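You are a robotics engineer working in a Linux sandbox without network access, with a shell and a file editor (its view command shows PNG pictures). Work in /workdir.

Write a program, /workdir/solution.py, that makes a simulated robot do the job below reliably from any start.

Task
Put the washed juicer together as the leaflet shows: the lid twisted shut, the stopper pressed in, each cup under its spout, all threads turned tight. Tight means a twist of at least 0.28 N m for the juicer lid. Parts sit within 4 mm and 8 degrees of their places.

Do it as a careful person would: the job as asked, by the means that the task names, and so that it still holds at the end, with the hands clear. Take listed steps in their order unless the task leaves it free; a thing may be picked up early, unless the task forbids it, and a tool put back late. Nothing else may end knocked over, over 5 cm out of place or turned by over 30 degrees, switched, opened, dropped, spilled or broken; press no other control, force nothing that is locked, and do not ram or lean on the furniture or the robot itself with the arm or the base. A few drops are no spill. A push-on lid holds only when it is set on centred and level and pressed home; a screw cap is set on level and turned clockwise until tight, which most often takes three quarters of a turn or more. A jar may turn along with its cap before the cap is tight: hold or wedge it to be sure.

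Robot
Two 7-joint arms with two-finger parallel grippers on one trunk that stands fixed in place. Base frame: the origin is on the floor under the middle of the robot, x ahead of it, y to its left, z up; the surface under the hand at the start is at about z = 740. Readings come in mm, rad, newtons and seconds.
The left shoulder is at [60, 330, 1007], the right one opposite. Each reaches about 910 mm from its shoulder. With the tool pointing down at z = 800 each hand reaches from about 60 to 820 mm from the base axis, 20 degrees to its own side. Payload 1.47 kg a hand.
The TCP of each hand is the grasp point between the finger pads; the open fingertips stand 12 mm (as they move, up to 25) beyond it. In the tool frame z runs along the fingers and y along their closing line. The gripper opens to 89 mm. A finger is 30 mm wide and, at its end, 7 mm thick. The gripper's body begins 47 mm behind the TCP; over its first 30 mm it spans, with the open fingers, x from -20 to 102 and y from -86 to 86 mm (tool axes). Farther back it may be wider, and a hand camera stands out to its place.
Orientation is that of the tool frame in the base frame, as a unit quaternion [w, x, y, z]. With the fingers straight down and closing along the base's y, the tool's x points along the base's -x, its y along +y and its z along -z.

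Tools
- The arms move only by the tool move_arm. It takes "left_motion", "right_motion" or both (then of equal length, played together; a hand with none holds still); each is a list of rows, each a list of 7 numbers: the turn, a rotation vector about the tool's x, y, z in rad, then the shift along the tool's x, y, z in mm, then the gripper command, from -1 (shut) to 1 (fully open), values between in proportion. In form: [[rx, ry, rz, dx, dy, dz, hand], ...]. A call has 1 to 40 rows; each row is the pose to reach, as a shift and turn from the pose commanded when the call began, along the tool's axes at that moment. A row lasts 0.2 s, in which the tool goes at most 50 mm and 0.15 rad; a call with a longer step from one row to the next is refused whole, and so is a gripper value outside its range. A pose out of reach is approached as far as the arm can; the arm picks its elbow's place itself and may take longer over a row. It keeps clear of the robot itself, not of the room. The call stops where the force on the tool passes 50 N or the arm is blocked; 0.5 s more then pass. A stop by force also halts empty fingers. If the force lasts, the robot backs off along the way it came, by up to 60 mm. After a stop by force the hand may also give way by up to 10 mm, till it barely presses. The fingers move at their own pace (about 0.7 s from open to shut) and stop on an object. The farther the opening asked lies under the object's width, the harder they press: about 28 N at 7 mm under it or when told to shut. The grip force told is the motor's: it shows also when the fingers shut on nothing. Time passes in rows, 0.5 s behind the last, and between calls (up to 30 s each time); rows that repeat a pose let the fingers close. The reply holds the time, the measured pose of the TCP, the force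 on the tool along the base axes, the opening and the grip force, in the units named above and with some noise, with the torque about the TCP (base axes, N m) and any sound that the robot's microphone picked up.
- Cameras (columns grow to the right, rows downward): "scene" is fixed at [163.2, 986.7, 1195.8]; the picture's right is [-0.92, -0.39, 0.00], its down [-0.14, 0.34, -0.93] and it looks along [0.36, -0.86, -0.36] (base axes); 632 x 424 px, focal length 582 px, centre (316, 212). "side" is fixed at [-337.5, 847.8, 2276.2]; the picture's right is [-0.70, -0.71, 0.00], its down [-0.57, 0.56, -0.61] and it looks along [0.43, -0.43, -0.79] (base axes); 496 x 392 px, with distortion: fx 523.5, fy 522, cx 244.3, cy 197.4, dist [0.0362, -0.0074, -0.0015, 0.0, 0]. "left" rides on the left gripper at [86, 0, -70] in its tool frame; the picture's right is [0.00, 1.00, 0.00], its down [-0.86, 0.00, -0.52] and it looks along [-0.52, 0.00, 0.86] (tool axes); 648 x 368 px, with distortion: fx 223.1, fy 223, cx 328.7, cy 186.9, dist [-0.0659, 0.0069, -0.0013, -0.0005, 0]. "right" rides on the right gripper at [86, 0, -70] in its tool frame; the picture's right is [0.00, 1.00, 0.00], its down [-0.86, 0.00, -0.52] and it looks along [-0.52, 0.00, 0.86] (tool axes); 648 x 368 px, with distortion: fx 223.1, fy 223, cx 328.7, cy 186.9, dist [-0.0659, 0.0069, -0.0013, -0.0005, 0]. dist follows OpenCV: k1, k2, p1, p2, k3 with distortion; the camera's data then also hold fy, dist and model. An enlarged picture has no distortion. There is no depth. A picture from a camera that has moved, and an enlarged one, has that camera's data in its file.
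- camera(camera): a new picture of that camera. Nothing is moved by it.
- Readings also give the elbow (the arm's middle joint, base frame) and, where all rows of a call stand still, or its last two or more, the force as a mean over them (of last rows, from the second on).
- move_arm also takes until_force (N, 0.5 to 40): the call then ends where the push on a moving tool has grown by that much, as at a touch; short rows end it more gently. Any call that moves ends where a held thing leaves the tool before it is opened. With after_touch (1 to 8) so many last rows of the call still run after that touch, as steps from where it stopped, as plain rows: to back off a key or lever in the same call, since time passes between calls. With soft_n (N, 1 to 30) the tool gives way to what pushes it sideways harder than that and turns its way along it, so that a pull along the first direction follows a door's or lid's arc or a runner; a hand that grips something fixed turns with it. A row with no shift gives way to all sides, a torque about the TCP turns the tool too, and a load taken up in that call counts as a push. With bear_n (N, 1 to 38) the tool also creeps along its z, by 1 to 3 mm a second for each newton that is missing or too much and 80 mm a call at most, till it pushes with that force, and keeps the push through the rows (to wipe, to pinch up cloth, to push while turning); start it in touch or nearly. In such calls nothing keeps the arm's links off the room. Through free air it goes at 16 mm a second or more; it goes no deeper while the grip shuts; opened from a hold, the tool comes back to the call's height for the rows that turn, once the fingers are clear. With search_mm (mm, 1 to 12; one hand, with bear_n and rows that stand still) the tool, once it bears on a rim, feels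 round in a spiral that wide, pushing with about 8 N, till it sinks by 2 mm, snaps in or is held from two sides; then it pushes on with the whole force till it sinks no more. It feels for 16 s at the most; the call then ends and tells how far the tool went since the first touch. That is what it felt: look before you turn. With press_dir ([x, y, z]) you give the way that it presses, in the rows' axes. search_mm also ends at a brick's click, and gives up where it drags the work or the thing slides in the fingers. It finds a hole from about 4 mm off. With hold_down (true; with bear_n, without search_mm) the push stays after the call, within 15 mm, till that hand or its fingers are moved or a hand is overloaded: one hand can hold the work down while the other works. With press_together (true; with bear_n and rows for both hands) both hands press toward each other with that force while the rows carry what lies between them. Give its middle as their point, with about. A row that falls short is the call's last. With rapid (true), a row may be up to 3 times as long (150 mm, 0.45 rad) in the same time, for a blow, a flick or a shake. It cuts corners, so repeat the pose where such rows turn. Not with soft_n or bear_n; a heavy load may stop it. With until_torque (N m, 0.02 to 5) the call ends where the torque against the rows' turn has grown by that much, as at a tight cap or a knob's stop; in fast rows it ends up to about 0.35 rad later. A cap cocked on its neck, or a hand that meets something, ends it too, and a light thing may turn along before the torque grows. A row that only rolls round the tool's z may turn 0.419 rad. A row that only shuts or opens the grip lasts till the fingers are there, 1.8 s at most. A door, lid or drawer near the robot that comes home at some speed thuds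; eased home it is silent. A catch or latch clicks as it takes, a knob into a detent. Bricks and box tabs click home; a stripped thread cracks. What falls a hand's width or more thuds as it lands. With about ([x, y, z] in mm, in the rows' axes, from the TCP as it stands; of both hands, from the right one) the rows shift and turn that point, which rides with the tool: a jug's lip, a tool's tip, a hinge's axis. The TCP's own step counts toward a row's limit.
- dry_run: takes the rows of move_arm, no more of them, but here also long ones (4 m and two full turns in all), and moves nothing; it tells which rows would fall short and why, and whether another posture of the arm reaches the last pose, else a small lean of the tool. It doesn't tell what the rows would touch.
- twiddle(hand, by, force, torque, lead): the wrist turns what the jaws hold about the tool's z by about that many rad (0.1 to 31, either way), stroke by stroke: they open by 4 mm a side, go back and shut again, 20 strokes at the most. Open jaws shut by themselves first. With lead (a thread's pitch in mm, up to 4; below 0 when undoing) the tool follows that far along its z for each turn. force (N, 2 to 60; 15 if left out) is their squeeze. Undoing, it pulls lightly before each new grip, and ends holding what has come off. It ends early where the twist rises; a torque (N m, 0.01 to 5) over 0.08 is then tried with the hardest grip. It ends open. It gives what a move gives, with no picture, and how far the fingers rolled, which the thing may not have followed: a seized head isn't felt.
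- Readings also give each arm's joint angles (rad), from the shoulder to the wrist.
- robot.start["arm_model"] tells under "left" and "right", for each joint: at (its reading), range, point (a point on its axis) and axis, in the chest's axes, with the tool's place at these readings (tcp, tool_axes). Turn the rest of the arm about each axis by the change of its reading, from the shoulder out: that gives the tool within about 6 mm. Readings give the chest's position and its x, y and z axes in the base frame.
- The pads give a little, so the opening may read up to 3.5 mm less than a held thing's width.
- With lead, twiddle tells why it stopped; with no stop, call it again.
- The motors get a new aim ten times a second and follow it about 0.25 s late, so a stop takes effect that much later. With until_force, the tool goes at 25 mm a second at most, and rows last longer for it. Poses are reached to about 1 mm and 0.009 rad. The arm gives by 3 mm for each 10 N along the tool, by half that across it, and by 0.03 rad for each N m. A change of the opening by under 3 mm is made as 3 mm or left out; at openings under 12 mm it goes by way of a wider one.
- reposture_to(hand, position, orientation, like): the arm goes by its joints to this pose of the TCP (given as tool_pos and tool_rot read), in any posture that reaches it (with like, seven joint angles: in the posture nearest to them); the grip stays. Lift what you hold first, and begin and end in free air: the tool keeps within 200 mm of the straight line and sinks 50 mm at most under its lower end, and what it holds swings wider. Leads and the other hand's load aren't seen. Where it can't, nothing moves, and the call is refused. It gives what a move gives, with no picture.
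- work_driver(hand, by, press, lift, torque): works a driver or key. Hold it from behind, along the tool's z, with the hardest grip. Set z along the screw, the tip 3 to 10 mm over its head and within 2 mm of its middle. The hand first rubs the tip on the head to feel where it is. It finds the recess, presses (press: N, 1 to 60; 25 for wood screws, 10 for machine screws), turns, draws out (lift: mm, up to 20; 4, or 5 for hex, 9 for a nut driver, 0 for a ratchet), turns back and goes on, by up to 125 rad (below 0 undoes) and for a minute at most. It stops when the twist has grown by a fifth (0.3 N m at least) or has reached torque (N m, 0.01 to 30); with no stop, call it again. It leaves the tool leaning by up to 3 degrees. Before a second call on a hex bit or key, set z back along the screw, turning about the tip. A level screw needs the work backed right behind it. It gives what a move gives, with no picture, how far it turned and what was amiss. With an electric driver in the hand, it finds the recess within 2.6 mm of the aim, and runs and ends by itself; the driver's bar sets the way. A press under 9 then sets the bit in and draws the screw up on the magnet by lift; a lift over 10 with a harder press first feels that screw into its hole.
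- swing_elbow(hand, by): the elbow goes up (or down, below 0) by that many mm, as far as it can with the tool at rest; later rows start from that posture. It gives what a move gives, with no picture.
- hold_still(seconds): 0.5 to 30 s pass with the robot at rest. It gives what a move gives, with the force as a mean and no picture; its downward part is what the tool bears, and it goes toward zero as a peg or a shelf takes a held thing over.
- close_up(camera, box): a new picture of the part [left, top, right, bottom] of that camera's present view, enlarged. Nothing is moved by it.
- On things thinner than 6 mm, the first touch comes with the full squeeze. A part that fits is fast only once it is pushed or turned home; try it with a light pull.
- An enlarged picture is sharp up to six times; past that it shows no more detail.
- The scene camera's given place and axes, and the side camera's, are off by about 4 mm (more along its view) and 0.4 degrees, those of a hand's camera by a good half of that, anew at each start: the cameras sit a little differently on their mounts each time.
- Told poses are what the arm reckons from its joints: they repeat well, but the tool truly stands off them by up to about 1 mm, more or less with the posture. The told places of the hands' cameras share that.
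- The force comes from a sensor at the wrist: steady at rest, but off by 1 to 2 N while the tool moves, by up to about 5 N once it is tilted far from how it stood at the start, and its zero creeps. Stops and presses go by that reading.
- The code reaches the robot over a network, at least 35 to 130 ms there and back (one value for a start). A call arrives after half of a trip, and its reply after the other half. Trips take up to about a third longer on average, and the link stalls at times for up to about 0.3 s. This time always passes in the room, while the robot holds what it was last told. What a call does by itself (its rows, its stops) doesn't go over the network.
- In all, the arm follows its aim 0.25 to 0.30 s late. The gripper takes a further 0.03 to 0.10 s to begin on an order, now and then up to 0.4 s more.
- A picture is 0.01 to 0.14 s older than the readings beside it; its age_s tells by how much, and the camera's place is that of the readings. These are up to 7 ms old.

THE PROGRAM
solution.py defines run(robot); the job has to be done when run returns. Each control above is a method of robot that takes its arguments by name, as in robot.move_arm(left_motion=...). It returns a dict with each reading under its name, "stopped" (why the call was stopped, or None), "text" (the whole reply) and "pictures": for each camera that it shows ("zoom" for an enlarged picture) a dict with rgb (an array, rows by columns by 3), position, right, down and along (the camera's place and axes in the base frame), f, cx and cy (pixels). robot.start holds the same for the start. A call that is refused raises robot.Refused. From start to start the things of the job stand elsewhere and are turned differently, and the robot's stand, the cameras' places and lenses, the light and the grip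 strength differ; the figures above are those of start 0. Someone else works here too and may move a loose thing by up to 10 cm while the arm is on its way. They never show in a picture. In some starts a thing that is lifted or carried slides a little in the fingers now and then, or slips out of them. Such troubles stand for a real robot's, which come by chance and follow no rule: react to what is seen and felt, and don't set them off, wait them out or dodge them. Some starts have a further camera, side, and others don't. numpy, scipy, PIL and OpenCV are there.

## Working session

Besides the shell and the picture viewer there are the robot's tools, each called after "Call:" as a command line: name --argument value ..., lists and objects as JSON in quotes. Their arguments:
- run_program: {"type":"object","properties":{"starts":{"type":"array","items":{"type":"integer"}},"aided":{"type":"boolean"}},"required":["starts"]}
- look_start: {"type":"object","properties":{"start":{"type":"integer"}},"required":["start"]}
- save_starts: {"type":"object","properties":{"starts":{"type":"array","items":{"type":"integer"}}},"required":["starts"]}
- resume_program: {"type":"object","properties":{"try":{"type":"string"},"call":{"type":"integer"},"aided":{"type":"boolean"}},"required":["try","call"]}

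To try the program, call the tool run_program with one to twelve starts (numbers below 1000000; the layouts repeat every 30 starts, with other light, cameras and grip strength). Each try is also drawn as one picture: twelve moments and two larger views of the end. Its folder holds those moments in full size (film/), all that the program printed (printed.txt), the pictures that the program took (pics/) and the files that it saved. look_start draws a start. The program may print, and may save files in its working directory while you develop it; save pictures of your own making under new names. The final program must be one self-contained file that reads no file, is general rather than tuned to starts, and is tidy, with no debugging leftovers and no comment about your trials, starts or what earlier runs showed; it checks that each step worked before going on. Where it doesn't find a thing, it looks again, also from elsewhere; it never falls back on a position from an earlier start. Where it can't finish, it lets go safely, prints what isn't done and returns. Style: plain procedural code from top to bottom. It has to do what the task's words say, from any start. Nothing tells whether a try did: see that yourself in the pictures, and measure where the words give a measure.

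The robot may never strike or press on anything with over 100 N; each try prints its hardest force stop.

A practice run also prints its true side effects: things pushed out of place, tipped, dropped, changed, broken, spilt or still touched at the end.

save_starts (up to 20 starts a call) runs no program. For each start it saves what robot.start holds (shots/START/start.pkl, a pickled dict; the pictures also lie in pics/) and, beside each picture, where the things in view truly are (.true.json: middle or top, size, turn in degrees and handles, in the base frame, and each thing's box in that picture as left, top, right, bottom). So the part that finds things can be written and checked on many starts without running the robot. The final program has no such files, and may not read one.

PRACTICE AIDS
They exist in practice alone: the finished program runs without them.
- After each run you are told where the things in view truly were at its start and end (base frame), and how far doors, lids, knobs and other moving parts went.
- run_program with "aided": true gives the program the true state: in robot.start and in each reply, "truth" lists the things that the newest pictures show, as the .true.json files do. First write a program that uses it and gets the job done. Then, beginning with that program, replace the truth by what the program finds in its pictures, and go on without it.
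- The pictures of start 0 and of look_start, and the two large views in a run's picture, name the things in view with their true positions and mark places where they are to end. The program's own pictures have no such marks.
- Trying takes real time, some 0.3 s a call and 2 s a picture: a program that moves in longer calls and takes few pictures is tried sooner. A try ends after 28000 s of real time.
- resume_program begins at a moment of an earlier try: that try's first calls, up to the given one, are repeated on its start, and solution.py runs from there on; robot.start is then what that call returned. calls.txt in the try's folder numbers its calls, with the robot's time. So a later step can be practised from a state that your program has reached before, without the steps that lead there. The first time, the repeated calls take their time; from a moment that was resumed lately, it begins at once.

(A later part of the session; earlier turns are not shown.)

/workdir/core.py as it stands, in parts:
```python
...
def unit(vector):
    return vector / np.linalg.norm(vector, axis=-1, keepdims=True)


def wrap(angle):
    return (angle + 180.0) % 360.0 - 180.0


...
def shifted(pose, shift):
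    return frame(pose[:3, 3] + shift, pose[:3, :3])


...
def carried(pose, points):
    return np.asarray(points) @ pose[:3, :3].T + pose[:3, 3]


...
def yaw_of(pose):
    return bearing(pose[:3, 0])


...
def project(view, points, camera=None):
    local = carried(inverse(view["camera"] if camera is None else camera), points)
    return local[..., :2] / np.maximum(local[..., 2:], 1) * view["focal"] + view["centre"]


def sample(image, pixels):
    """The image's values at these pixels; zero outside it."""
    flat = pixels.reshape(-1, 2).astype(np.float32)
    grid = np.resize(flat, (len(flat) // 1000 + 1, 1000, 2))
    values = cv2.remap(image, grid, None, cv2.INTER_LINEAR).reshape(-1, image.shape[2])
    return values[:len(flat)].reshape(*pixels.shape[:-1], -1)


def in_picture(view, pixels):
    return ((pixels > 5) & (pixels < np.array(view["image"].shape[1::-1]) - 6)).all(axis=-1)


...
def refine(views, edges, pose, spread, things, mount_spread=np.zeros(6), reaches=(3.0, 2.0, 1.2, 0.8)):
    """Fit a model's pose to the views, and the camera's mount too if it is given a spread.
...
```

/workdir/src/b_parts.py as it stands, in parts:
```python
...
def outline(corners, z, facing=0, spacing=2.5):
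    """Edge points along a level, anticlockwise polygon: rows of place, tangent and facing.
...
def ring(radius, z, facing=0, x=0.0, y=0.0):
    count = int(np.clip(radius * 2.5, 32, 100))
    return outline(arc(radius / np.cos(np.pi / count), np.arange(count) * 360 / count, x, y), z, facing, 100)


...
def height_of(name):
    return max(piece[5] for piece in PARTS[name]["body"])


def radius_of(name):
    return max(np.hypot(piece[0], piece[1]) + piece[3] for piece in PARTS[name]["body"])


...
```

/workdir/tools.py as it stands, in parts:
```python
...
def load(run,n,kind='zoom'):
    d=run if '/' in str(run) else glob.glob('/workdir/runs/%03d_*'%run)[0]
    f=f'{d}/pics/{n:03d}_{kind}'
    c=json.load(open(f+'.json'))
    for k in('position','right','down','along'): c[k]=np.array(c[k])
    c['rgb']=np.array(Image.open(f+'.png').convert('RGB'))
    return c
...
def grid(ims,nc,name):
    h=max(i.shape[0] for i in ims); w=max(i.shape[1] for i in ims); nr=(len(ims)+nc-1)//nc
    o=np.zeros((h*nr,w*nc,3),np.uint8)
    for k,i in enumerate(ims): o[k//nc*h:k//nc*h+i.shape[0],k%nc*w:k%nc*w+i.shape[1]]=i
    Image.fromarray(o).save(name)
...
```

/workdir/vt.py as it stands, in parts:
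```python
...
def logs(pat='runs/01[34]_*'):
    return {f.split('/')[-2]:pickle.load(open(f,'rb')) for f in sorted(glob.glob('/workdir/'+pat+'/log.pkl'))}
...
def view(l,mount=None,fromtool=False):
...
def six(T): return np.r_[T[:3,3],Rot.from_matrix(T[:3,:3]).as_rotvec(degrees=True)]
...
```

View /workdir/m.png

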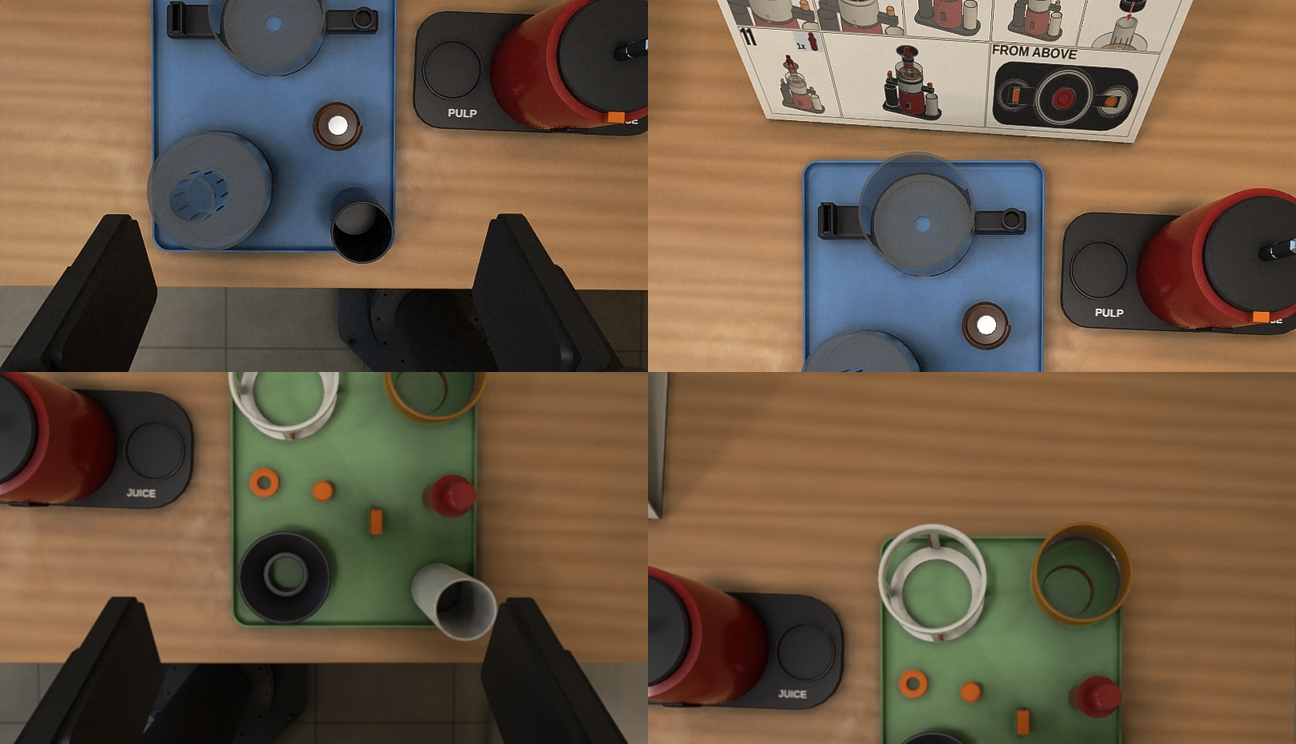

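View /workdir/m2.png

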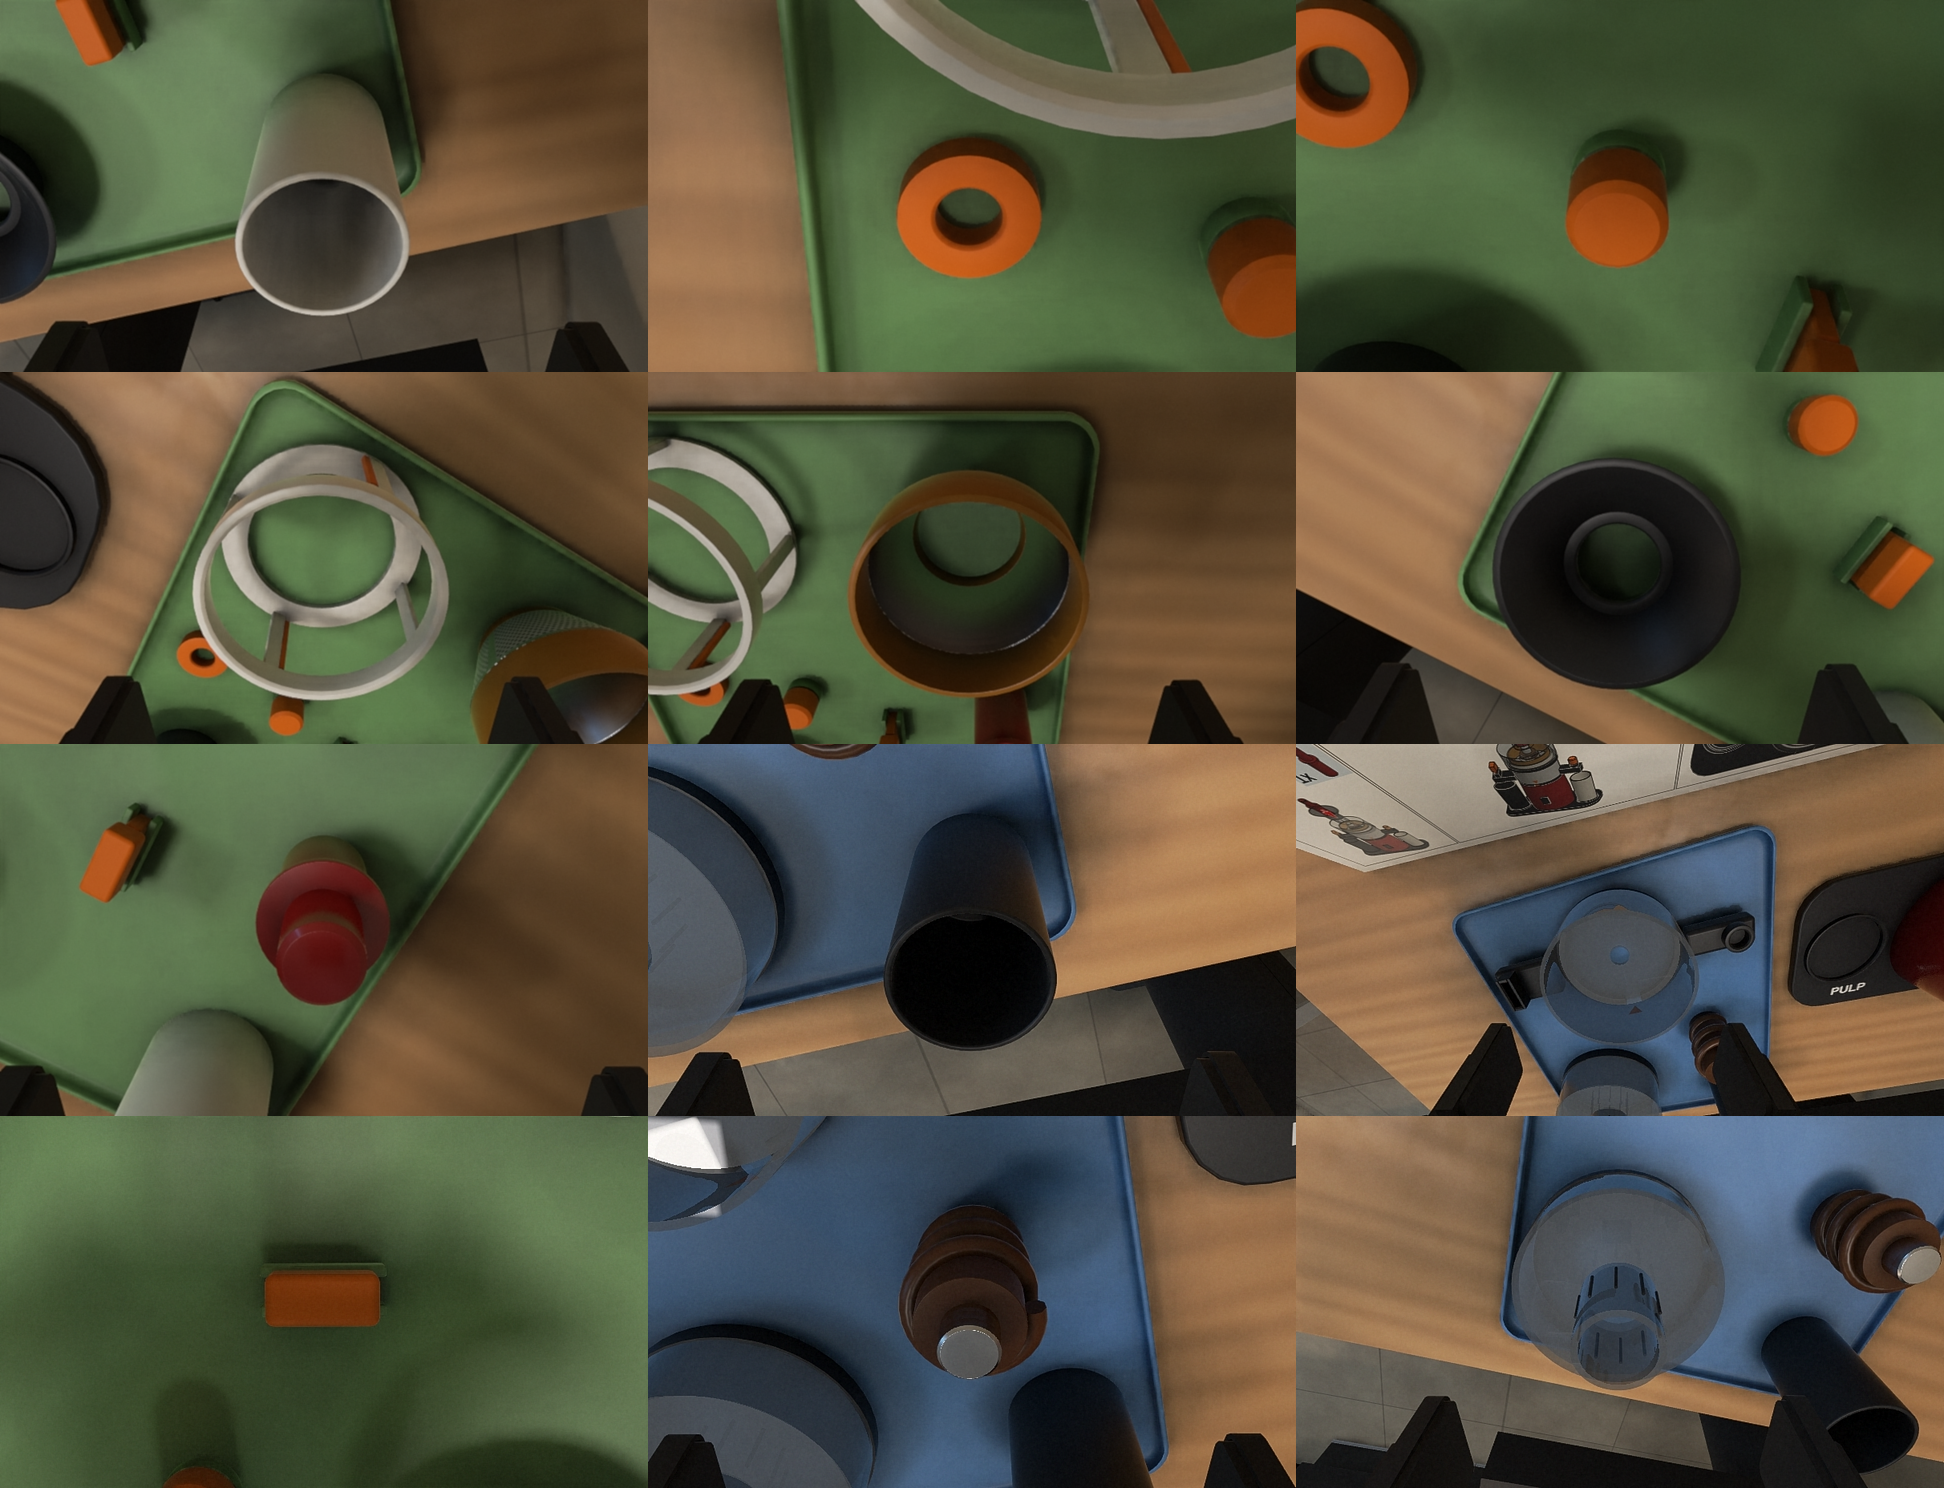

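```bash
cd /workdir; cat > t3.py <<'E'
from vt import *
L=logs()
G={'plate top':C.outline(C.PLATE,9.5,-1,5),'plate foot':C.outline(C.PLATE,0,1,5),'disc top':C.ring(50,130,-1),'disc foot':C.ring(50,125,1),'hex':C.outline(C.arc(5.3,C.HEXAGON),170,0,1.3)}
E=np.vstack(list(G.values()))
MM={}
for k,(P,log) in L.items():
    for h in C.HANDS:
        vs=[view(l,None,True) for l in log if l['tag']=='cal' and l['hand']==h]
        T,M,sh=C.refine(vs,E,P['motor'],[3,3,3,0,0,2],lambda p:[('motor',p)],[3,3,4,.4,.4,.4],(5,4,3,2,1.2,.8))
        MM[k,h]=(M,T[:3,3]-P['motor'][:3,3]); print(k,h,six(M),MM[k,h][1])
pickle.dump(MM,open('mounts.pkl','wb'))
E
python t3.py; cat > t4.py <<'E'
from vt import *
import sys
L=logs(); MM=pickle.load(open('mounts.pkl','rb'))
ims=[]
for n in ['motor']+C.ORDER:
    if n=='gate': continue
    R=min(C.radius_of(n),66)+6; H=C.height_of(n)+5
    rs=np.arange(2,R,.5); zs=np.arange(H,-4,-1.)
    acc=np.zeros((2,len(zs),len(rs))); cnt=np.zeros_like(acc)
    for k,(P,log) in L.items():
        for l in log:
            if l['tag']=='survey' or (l['tag']=='cal')!=(n=='motor'): continue
            M,off=MM[k,l['hand']]; v=view(l,M,True); T=C.shifted(P[n],off)
            if not C.in_picture(v,C.project(v,C.carried(T,[[0,0,H*.7]])))[0]: continue
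            dy,dx=np.gradient(v['image'],axis=(0,1))
            xx,yy,xy=(cv2.GaussianBlur((a*b).sum(2),(0,0),.6) for a,b in((dx,dx),(dy,dy),(dx,dy)))
            f=(np.dstack([xx-yy,2*xy])/(xx+yy+2*v['noise']**2)[...,None]**.75).astype(np.float32)
            a=np.radians(np.arange(0,360,6)); d=np.c_[np.cos(a),np.sin(a),0*a]; t=np.c_[-np.sin(a),np.cos(a),0*a]
            p=rs[None,:,None,None]*d+zs[:,None,None,None]*C.UP+T[:3,3]
            u=C.project(v,p); al=C.unit(C.project(v,p+t*.2)-u); ac=al[...,::-1]*(1,-1)
            s=C.sample(f,u); s=s[...,0]*(ac[...,0]**2-ac[...,1]**2)+s[...,1]*2*ac.prod(-1)
            ok=C.in_picture(v,u); near=((v['camera'][:3,3]-p)*d).sum(-1)>0
            w=1 if l['tag']=='look '+n or n=='motor' else .5
            for i,m in enumerate((near&ok,~near&ok)): acc[i]+=w*(s*m).sum(-1); cnt[i]+=w*m.sum(-1)
    A=acc/(cnt+30); A=np.clip(A/A.max(),0,1)
    im=np.dstack([A[0],A[1],A[1]*.6]); S=4 if n not in('seal','stopper') else 8
    im=cv2.resize((im*255).astype(np.uint8),(int(len(rs)*S*.5*1.5),len(zs)*S*3//4 if n=='motor' else len(zs)*S),interpolation=cv2.INTER_CUBIC)
    sx=im.shape[1]/len(rs); sy=im.shape[0]/len(zs)
    for r in range(10,int(R),10): x=int(((r-2)*2+.5)*sx); im[::4,x]=128; cv2.putText(im,str(r),(x-8,10),0,.35,(255,255,0))
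    for z in range(0,int(H),10): y=int((H-z+.5)*sy); im[y,::4]=128; cv2.putText(im,str(z),(1,y),0,.35,(255,255,0))
    cv2.putText(im,n,(20,24),0,.5,(255,255,255)); ims.append(im)
    B=A.sum(0); from scipy.ndimage import maximum_filter
    pk=np.argwhere((B==maximum_filter(B,(7,3)))&(B>.3*B.max())); pk=sorted(pk,key=lambda i:-B[tuple(i)])[:12]
    print(n,' '.join(f'({rs[j]:g},{zs[i]:g}: {A[0,i,j]:.1f}/{A[1,i,j]:.1f})' for i,j in pk))
tools.grid(ims,4,'m.png')
E
python t4.py
```

```text
013_start18 left [ 0.3  -1.4   0.93  0.03  0.11 -0.19] [-0.71  0.03 -1.28]
013_start18 right [-1.29 -2.73 -1.08  0.24  0.18  0.23] [-0.83 -0.57 -2.17]
013_start9 left [ 1.84  0.29 -0.66 -0.2  -0.1   0.05] [-0.47 -0.23 -0.86]
013_start9 right [ 0.42 -2.45 -0.72 -0.35  0.06  0.11] [-0.87  1.   -1.01]
014_start22 left [ 2.35  2.49  0.43 -0.25  0.13 -0.13] [ 0.2  -0.42 -0.95]
014_start22 right [-1.19  2.29 -0.28 -0.04 -0.08 -0.06] [-0.23 -1.16 -0.36]
014_start28 left [-0.64  1.67 -2.31 -0.24  0.17  0.18] [-0.66 -1.23  0.43]
014_start28 right [ 1.94  1.15  1.08 -0.04  0.06  0.08] [-1.13 -1.06  0.37]
014_start8 left [ 2.37 -0.13 -3.39 -0.04 -0.02 -0.17] [ 0.64  0.17 -0.3 ]
014_start8 right [-0.16 -0.75  4.34 -0.12  0.13 -0.13] [ 0.31 -0.36  0.13]
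motor (4.5,171: 0.6/1.0) (6,167: 1.0/0.7) (58,125: 0.7/0.8) (50.5,129: 0.8/0.7) (5,148: 0.5/0.6) (48.5,136: 0.5/0.6) (63.5,62: 0.6/0.4) (6,131: 0.5/0.5) (52.5,148: 0.5/0.4) (56.5,99: 0.6/0.4) (64.5,98: 0.5/0.4) (7,100: 0.0/0.5)
black cup (26.5,100: 0.7/0.9) (28.5,-1: 0.7/0.2)
white cup (27.5,101: 0.9/0.9) (28.5,0: 0.5/0.2)
bowl (58,7: 1.0/0.7) (58,63: 0.4/0.6) (9,12: 0.4/0.5) (55,66: 0.2/0.7) (67,54: 0.4/0.3) (5.5,3: 0.4/0.2)
seal (7.5,9: 0.9/1.0) (16,9: 0.9/0.9) (5.5,4: 0.6/0.5) (13,2: 0.6/0.2)
stopper (11,24: 0.8/1.0) (11,10: 0.8/0.1) (11,0: 0.6/0.0)
cage (54.5,4: 0.8/0.7) (54.5,64: 0.5/1.0) (40,5: 0.4/1.0) (51.5,69: 0.5/0.6) (50,63: 0.5/0.6) (55.5,57: 0.3/0.6) (53,59: 0.4/0.4) (50.5,51: 0.3/0.5) (48,56: 0.4/0.4) (53.5,47: 0.4/0.3) (38.5,27: 0.3/0.3) (41.5,22: 0.4/0.2)
strainer (46,76: 0.6/1.0) (47.5,46: 0.6/0.6) (48.5,76: 0.4/0.8) (49.5,71: 0.3/0.9) (27.5,1: 0.3/0.8) (30,6: 0.3/0.8) (29,10: 0.2/0.8) (25.5,17: 0.2/0.6) (34.5,-2: 0.3/0.3) (23.5,11: 0.2/0.4) (41,20: 0.4/0.0)
auger (10,80: 1.0/0.7) (19.5,66: 0.6/0.5) (23.5,59: 0.6/0.4) (25,59: 0.5/0.5) (21.5,55: 0.7/0.2) (21,4: 0.8/0.0) (23.5,29: 0.6/0.1) (16.5,71: 0.1/0.4)
lid (62.5,51: 0.6/0.9) (19,107: 0.4/0.9) (67,44: 0.6/0.7) (21,104: 0.5/0.7) (22.5,107: 0.5/0.6) (60.5,-3: 1.0/0.0) (62,12: 1.0/0.1) (61.5,6: 1.0/0.0) (20,45: 0.6/0.2) (64,3: 0.8/0.1) (63.5,-3: 0.8/0.0) (22.5,52: 0.6/0.2)
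hopper (49.5,41: 0.6/0.9) (24,18: 1.0/0.5) (47,46: 0.7/0.7) (19.5,18: 0.7/0.5) (45.5,18: 0.6/0.0) (16.5,2: 0.5/0.2) (45,-2: 0.5/0.1) (45.5,5: 0.5/0.1)
pusher (22,60: 0.8/1.0) (13,87: 0.6/0.7) (11,94: 0.4/0.8) (14.5,65: 0.4/0.3) (12.5,55: 0.7/0.1) (17,82: 0.1/0.5) (22,29: 0.4/0.3) (16.5,88: 0.2/0.4) (26,38: 0.2/0.4) (12,44: 0.5/0.0) (19,7: 0.5/0.0)
```

View /workdir/m.png

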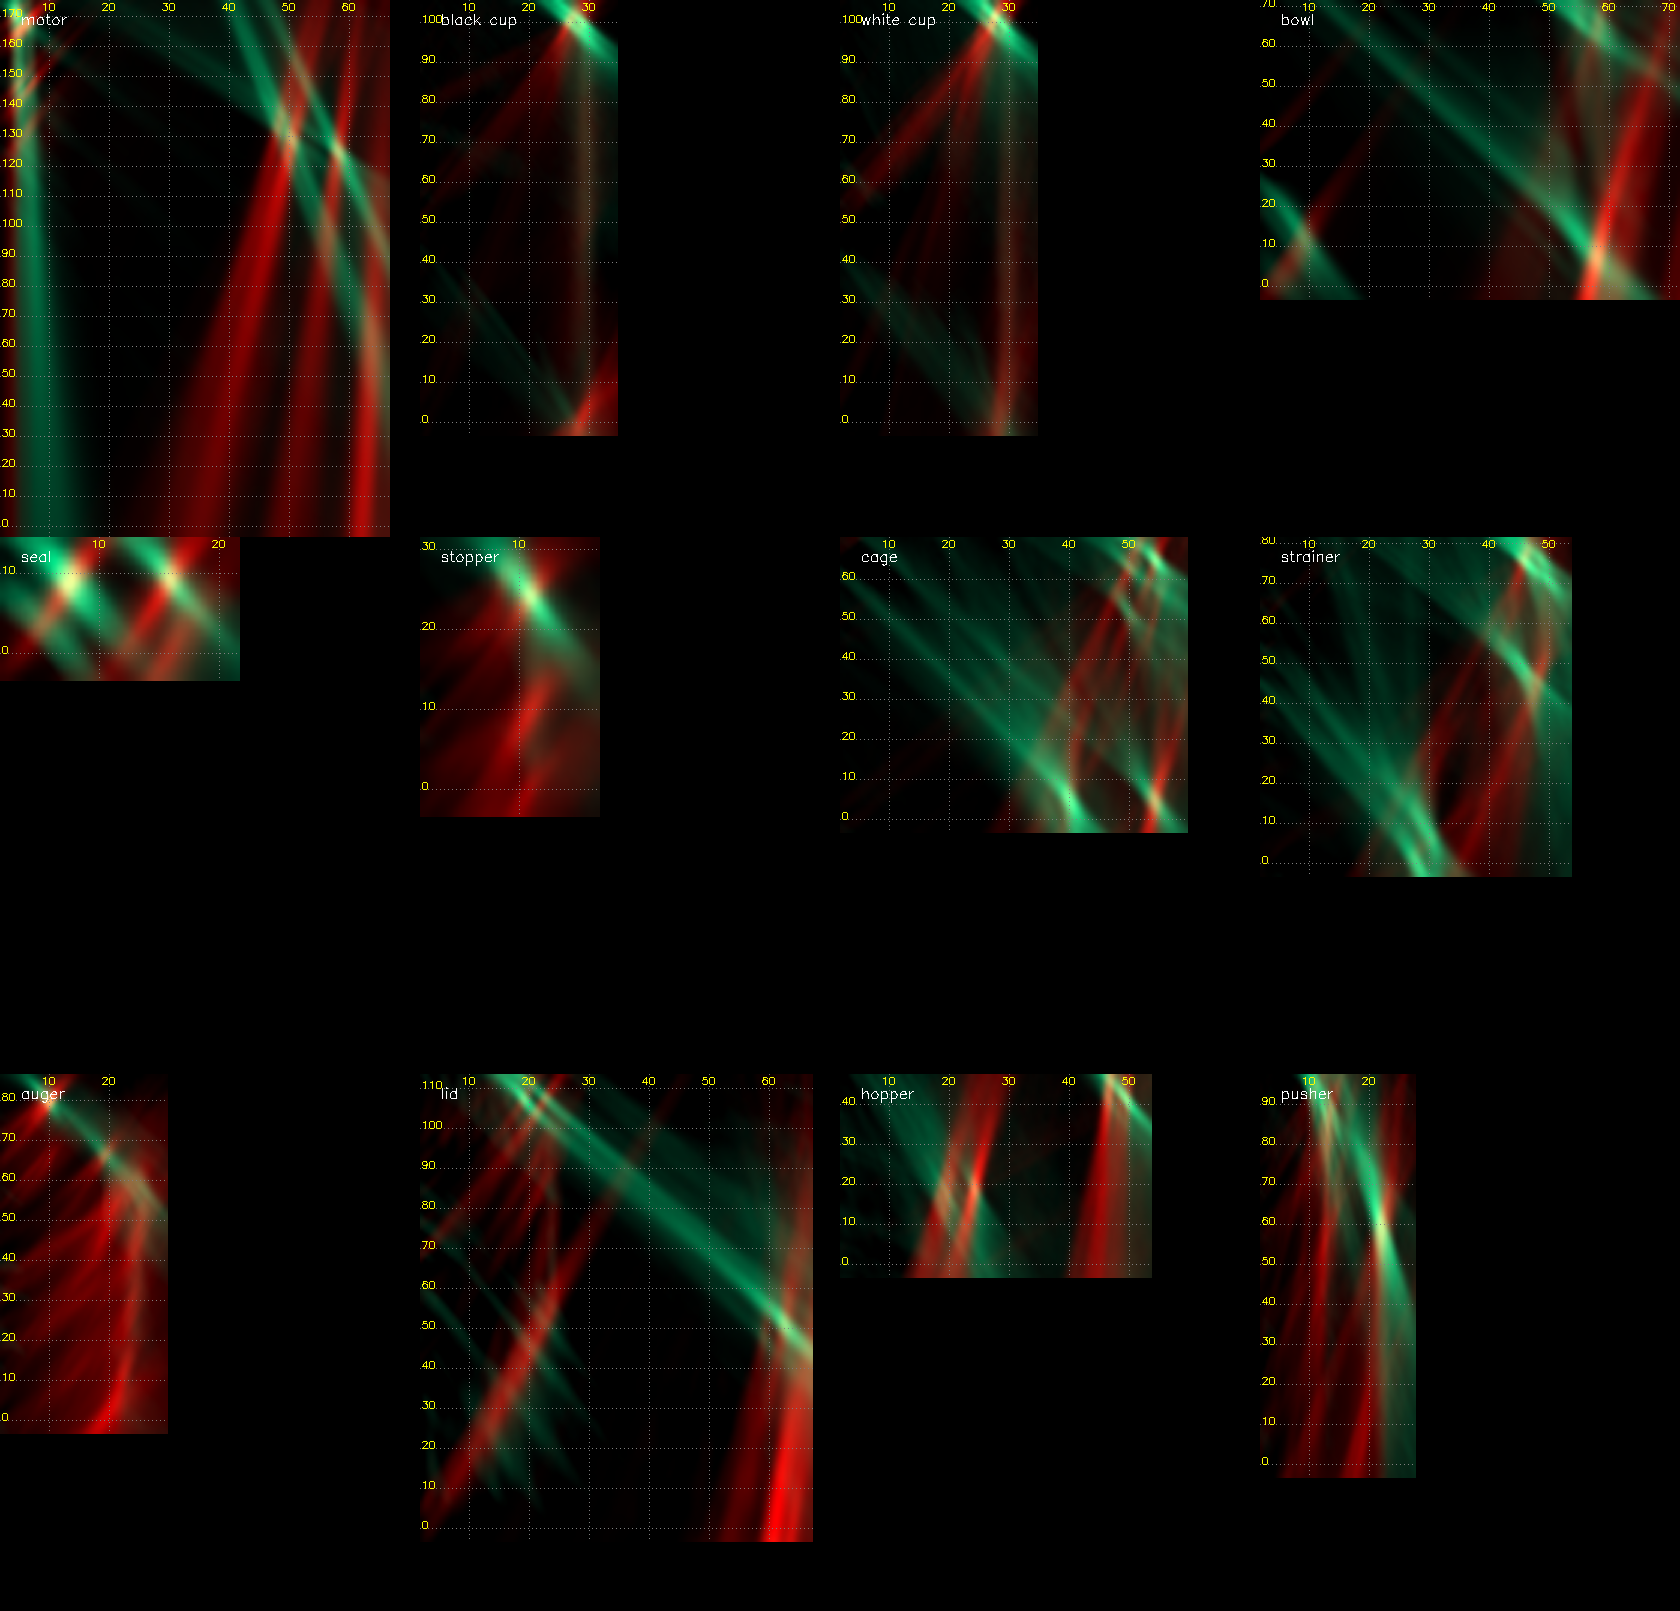

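```bash
cd /workdir; cat >> vt.py <<'E'
def rectv(v,T,z,xr,yr,s,gain=1.8,step=10,cyl=None):
    xs=np.arange(xr[0],xr[1],1/s); ys=np.arange(yr[1],yr[0],-1/s)
    X,Y=np.meshgrid(xs,ys)
    if cyl: P=np.dstack([cyl*np.cos(X/cyl),cyl*np.sin(X/cyl),Y])
    else: P=np.dstack([X,Y,0*X+z])
    im=C.sample(v['rgb'],C.project(v,C.carried(T,P)))
    im=np.clip(255*(im/255)**(1/gain),0,255).astype(np.uint8).copy(); ov=im.copy()
    for x in range(int(np.ceil(xr[0]/step))*step,int(xr[1]),step):
        a=int(round((x-xr[0])*s)); cv2.line(ov,(a,0),(a,len(ys)),(255,255,255),1); cv2.putText(im,str(x),(a+1,10),0,0.33,(255,255,0),1)
    for y in range(int(np.ceil(yr[0]/step))*step,int(yr[1]),step):
        b=int(round((yr[1]-y)*s)); cv2.line(ov,(0,b),(len(xs),b),(255,255,255),1); cv2.putText(im,str(y),(1,b-2),0,0.33,(255,255,0),1)
    return cv2.addWeighted(im,0.8,ov,0.2,0)
def get(L,MM,k,tag,n):
    P,log=L[k]; l=[l for l in log if l['tag']==tag][0]; M,off=MM[k,l['hand']]
    return view(l,M,True),C.shifted(P[n],off)
E
cat > t5.py <<'E'
from vt import *
L=logs(); MM=pickle.load(open('mounts.pkl','rb'))
for k,(P,log) in L.items(): print(k,{n:round(C.wrap(C.yaw_of(T))) for n,T in P.items()})
ims=[]
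for k in ['013_start9','014_start22','014_start8']:
    v,T=get(L,MM,k,'look bowl','bowl')
    ims+=[rectv(v,T,z,(-35,35),(-125,125),3.2,2.2) for z in(24,36)]
tools.grid(ims,6,'m.png')
ims=[]
for k in ['013_start9','014_start22','014_start8','014_start28']:
    v,T=get(L,MM,k,'look auger','auger'); ims.append(rectv(v,T,62,(-35,35),(-35,35),5,2.2))
for k in ['013_start9','014_start22','014_start8','014_start28']:
    v,T=get(L,MM,k,'look gate','gate'); ims.append(rectv(v,T,36,(-25,25),(-25,25),7,1.2,5))
for k in ['013_start9','014_start22','014_start8','014_start28']:
    v,T=get(L,MM,k,'look cage','cage'); ims.append(rectv(v,T,4,(-62,62),(-62,62),2.8,1.2))
tools.grid(ims,4,'m2.png')
E
python t5.py
```

```text
013_start18 {'motor': 5, 'black cup': 0, 'white cup': 0, 'bowl': 0, 'seal': 0, 'cage': 0, 'strainer': 0, 'auger': 0, 'hopper': 0, 'pusher': 0, 'gate': 0, 'lid': 0, 'stopper': 0}
013_start9 {'motor': -2, 'black cup': 0, 'white cup': 0, 'bowl': 0, 'seal': 0, 'cage': 0, 'strainer': 0, 'auger': 0, 'hopper': 0, 'pusher': 0, 'gate': 0, 'lid': 0, 'stopper': 0}
014_start22 {'motor': 4, 'black cup': 0, 'white cup': 0, 'bowl': 0, 'seal': 0, 'cage': 0, 'strainer': 0, 'auger': 0, 'hopper': 0, 'pusher': 0, 'gate': 0, 'lid': 0, 'stopper': 0}
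014_start28 {'motor': 6, 'black cup': 0, 'white cup': 0, 'bowl': 0, 'seal': 0, 'cage': 0, 'strainer': 0, 'auger': 0, 'hopper': 0, 'pusher': 0, 'gate': 0, 'lid': 0, 'stopper': 0}
014_start8 {'motor': 5, 'black cup': -1, 'white cup': 0, 'bowl': -1, 'seal': 0, 'cage': 0, 'strainer': 0, 'auger': -1, 'hopper': 0, 'pusher': 0, 'gate': 0, 'lid': -1, 'stopper': 0}
```

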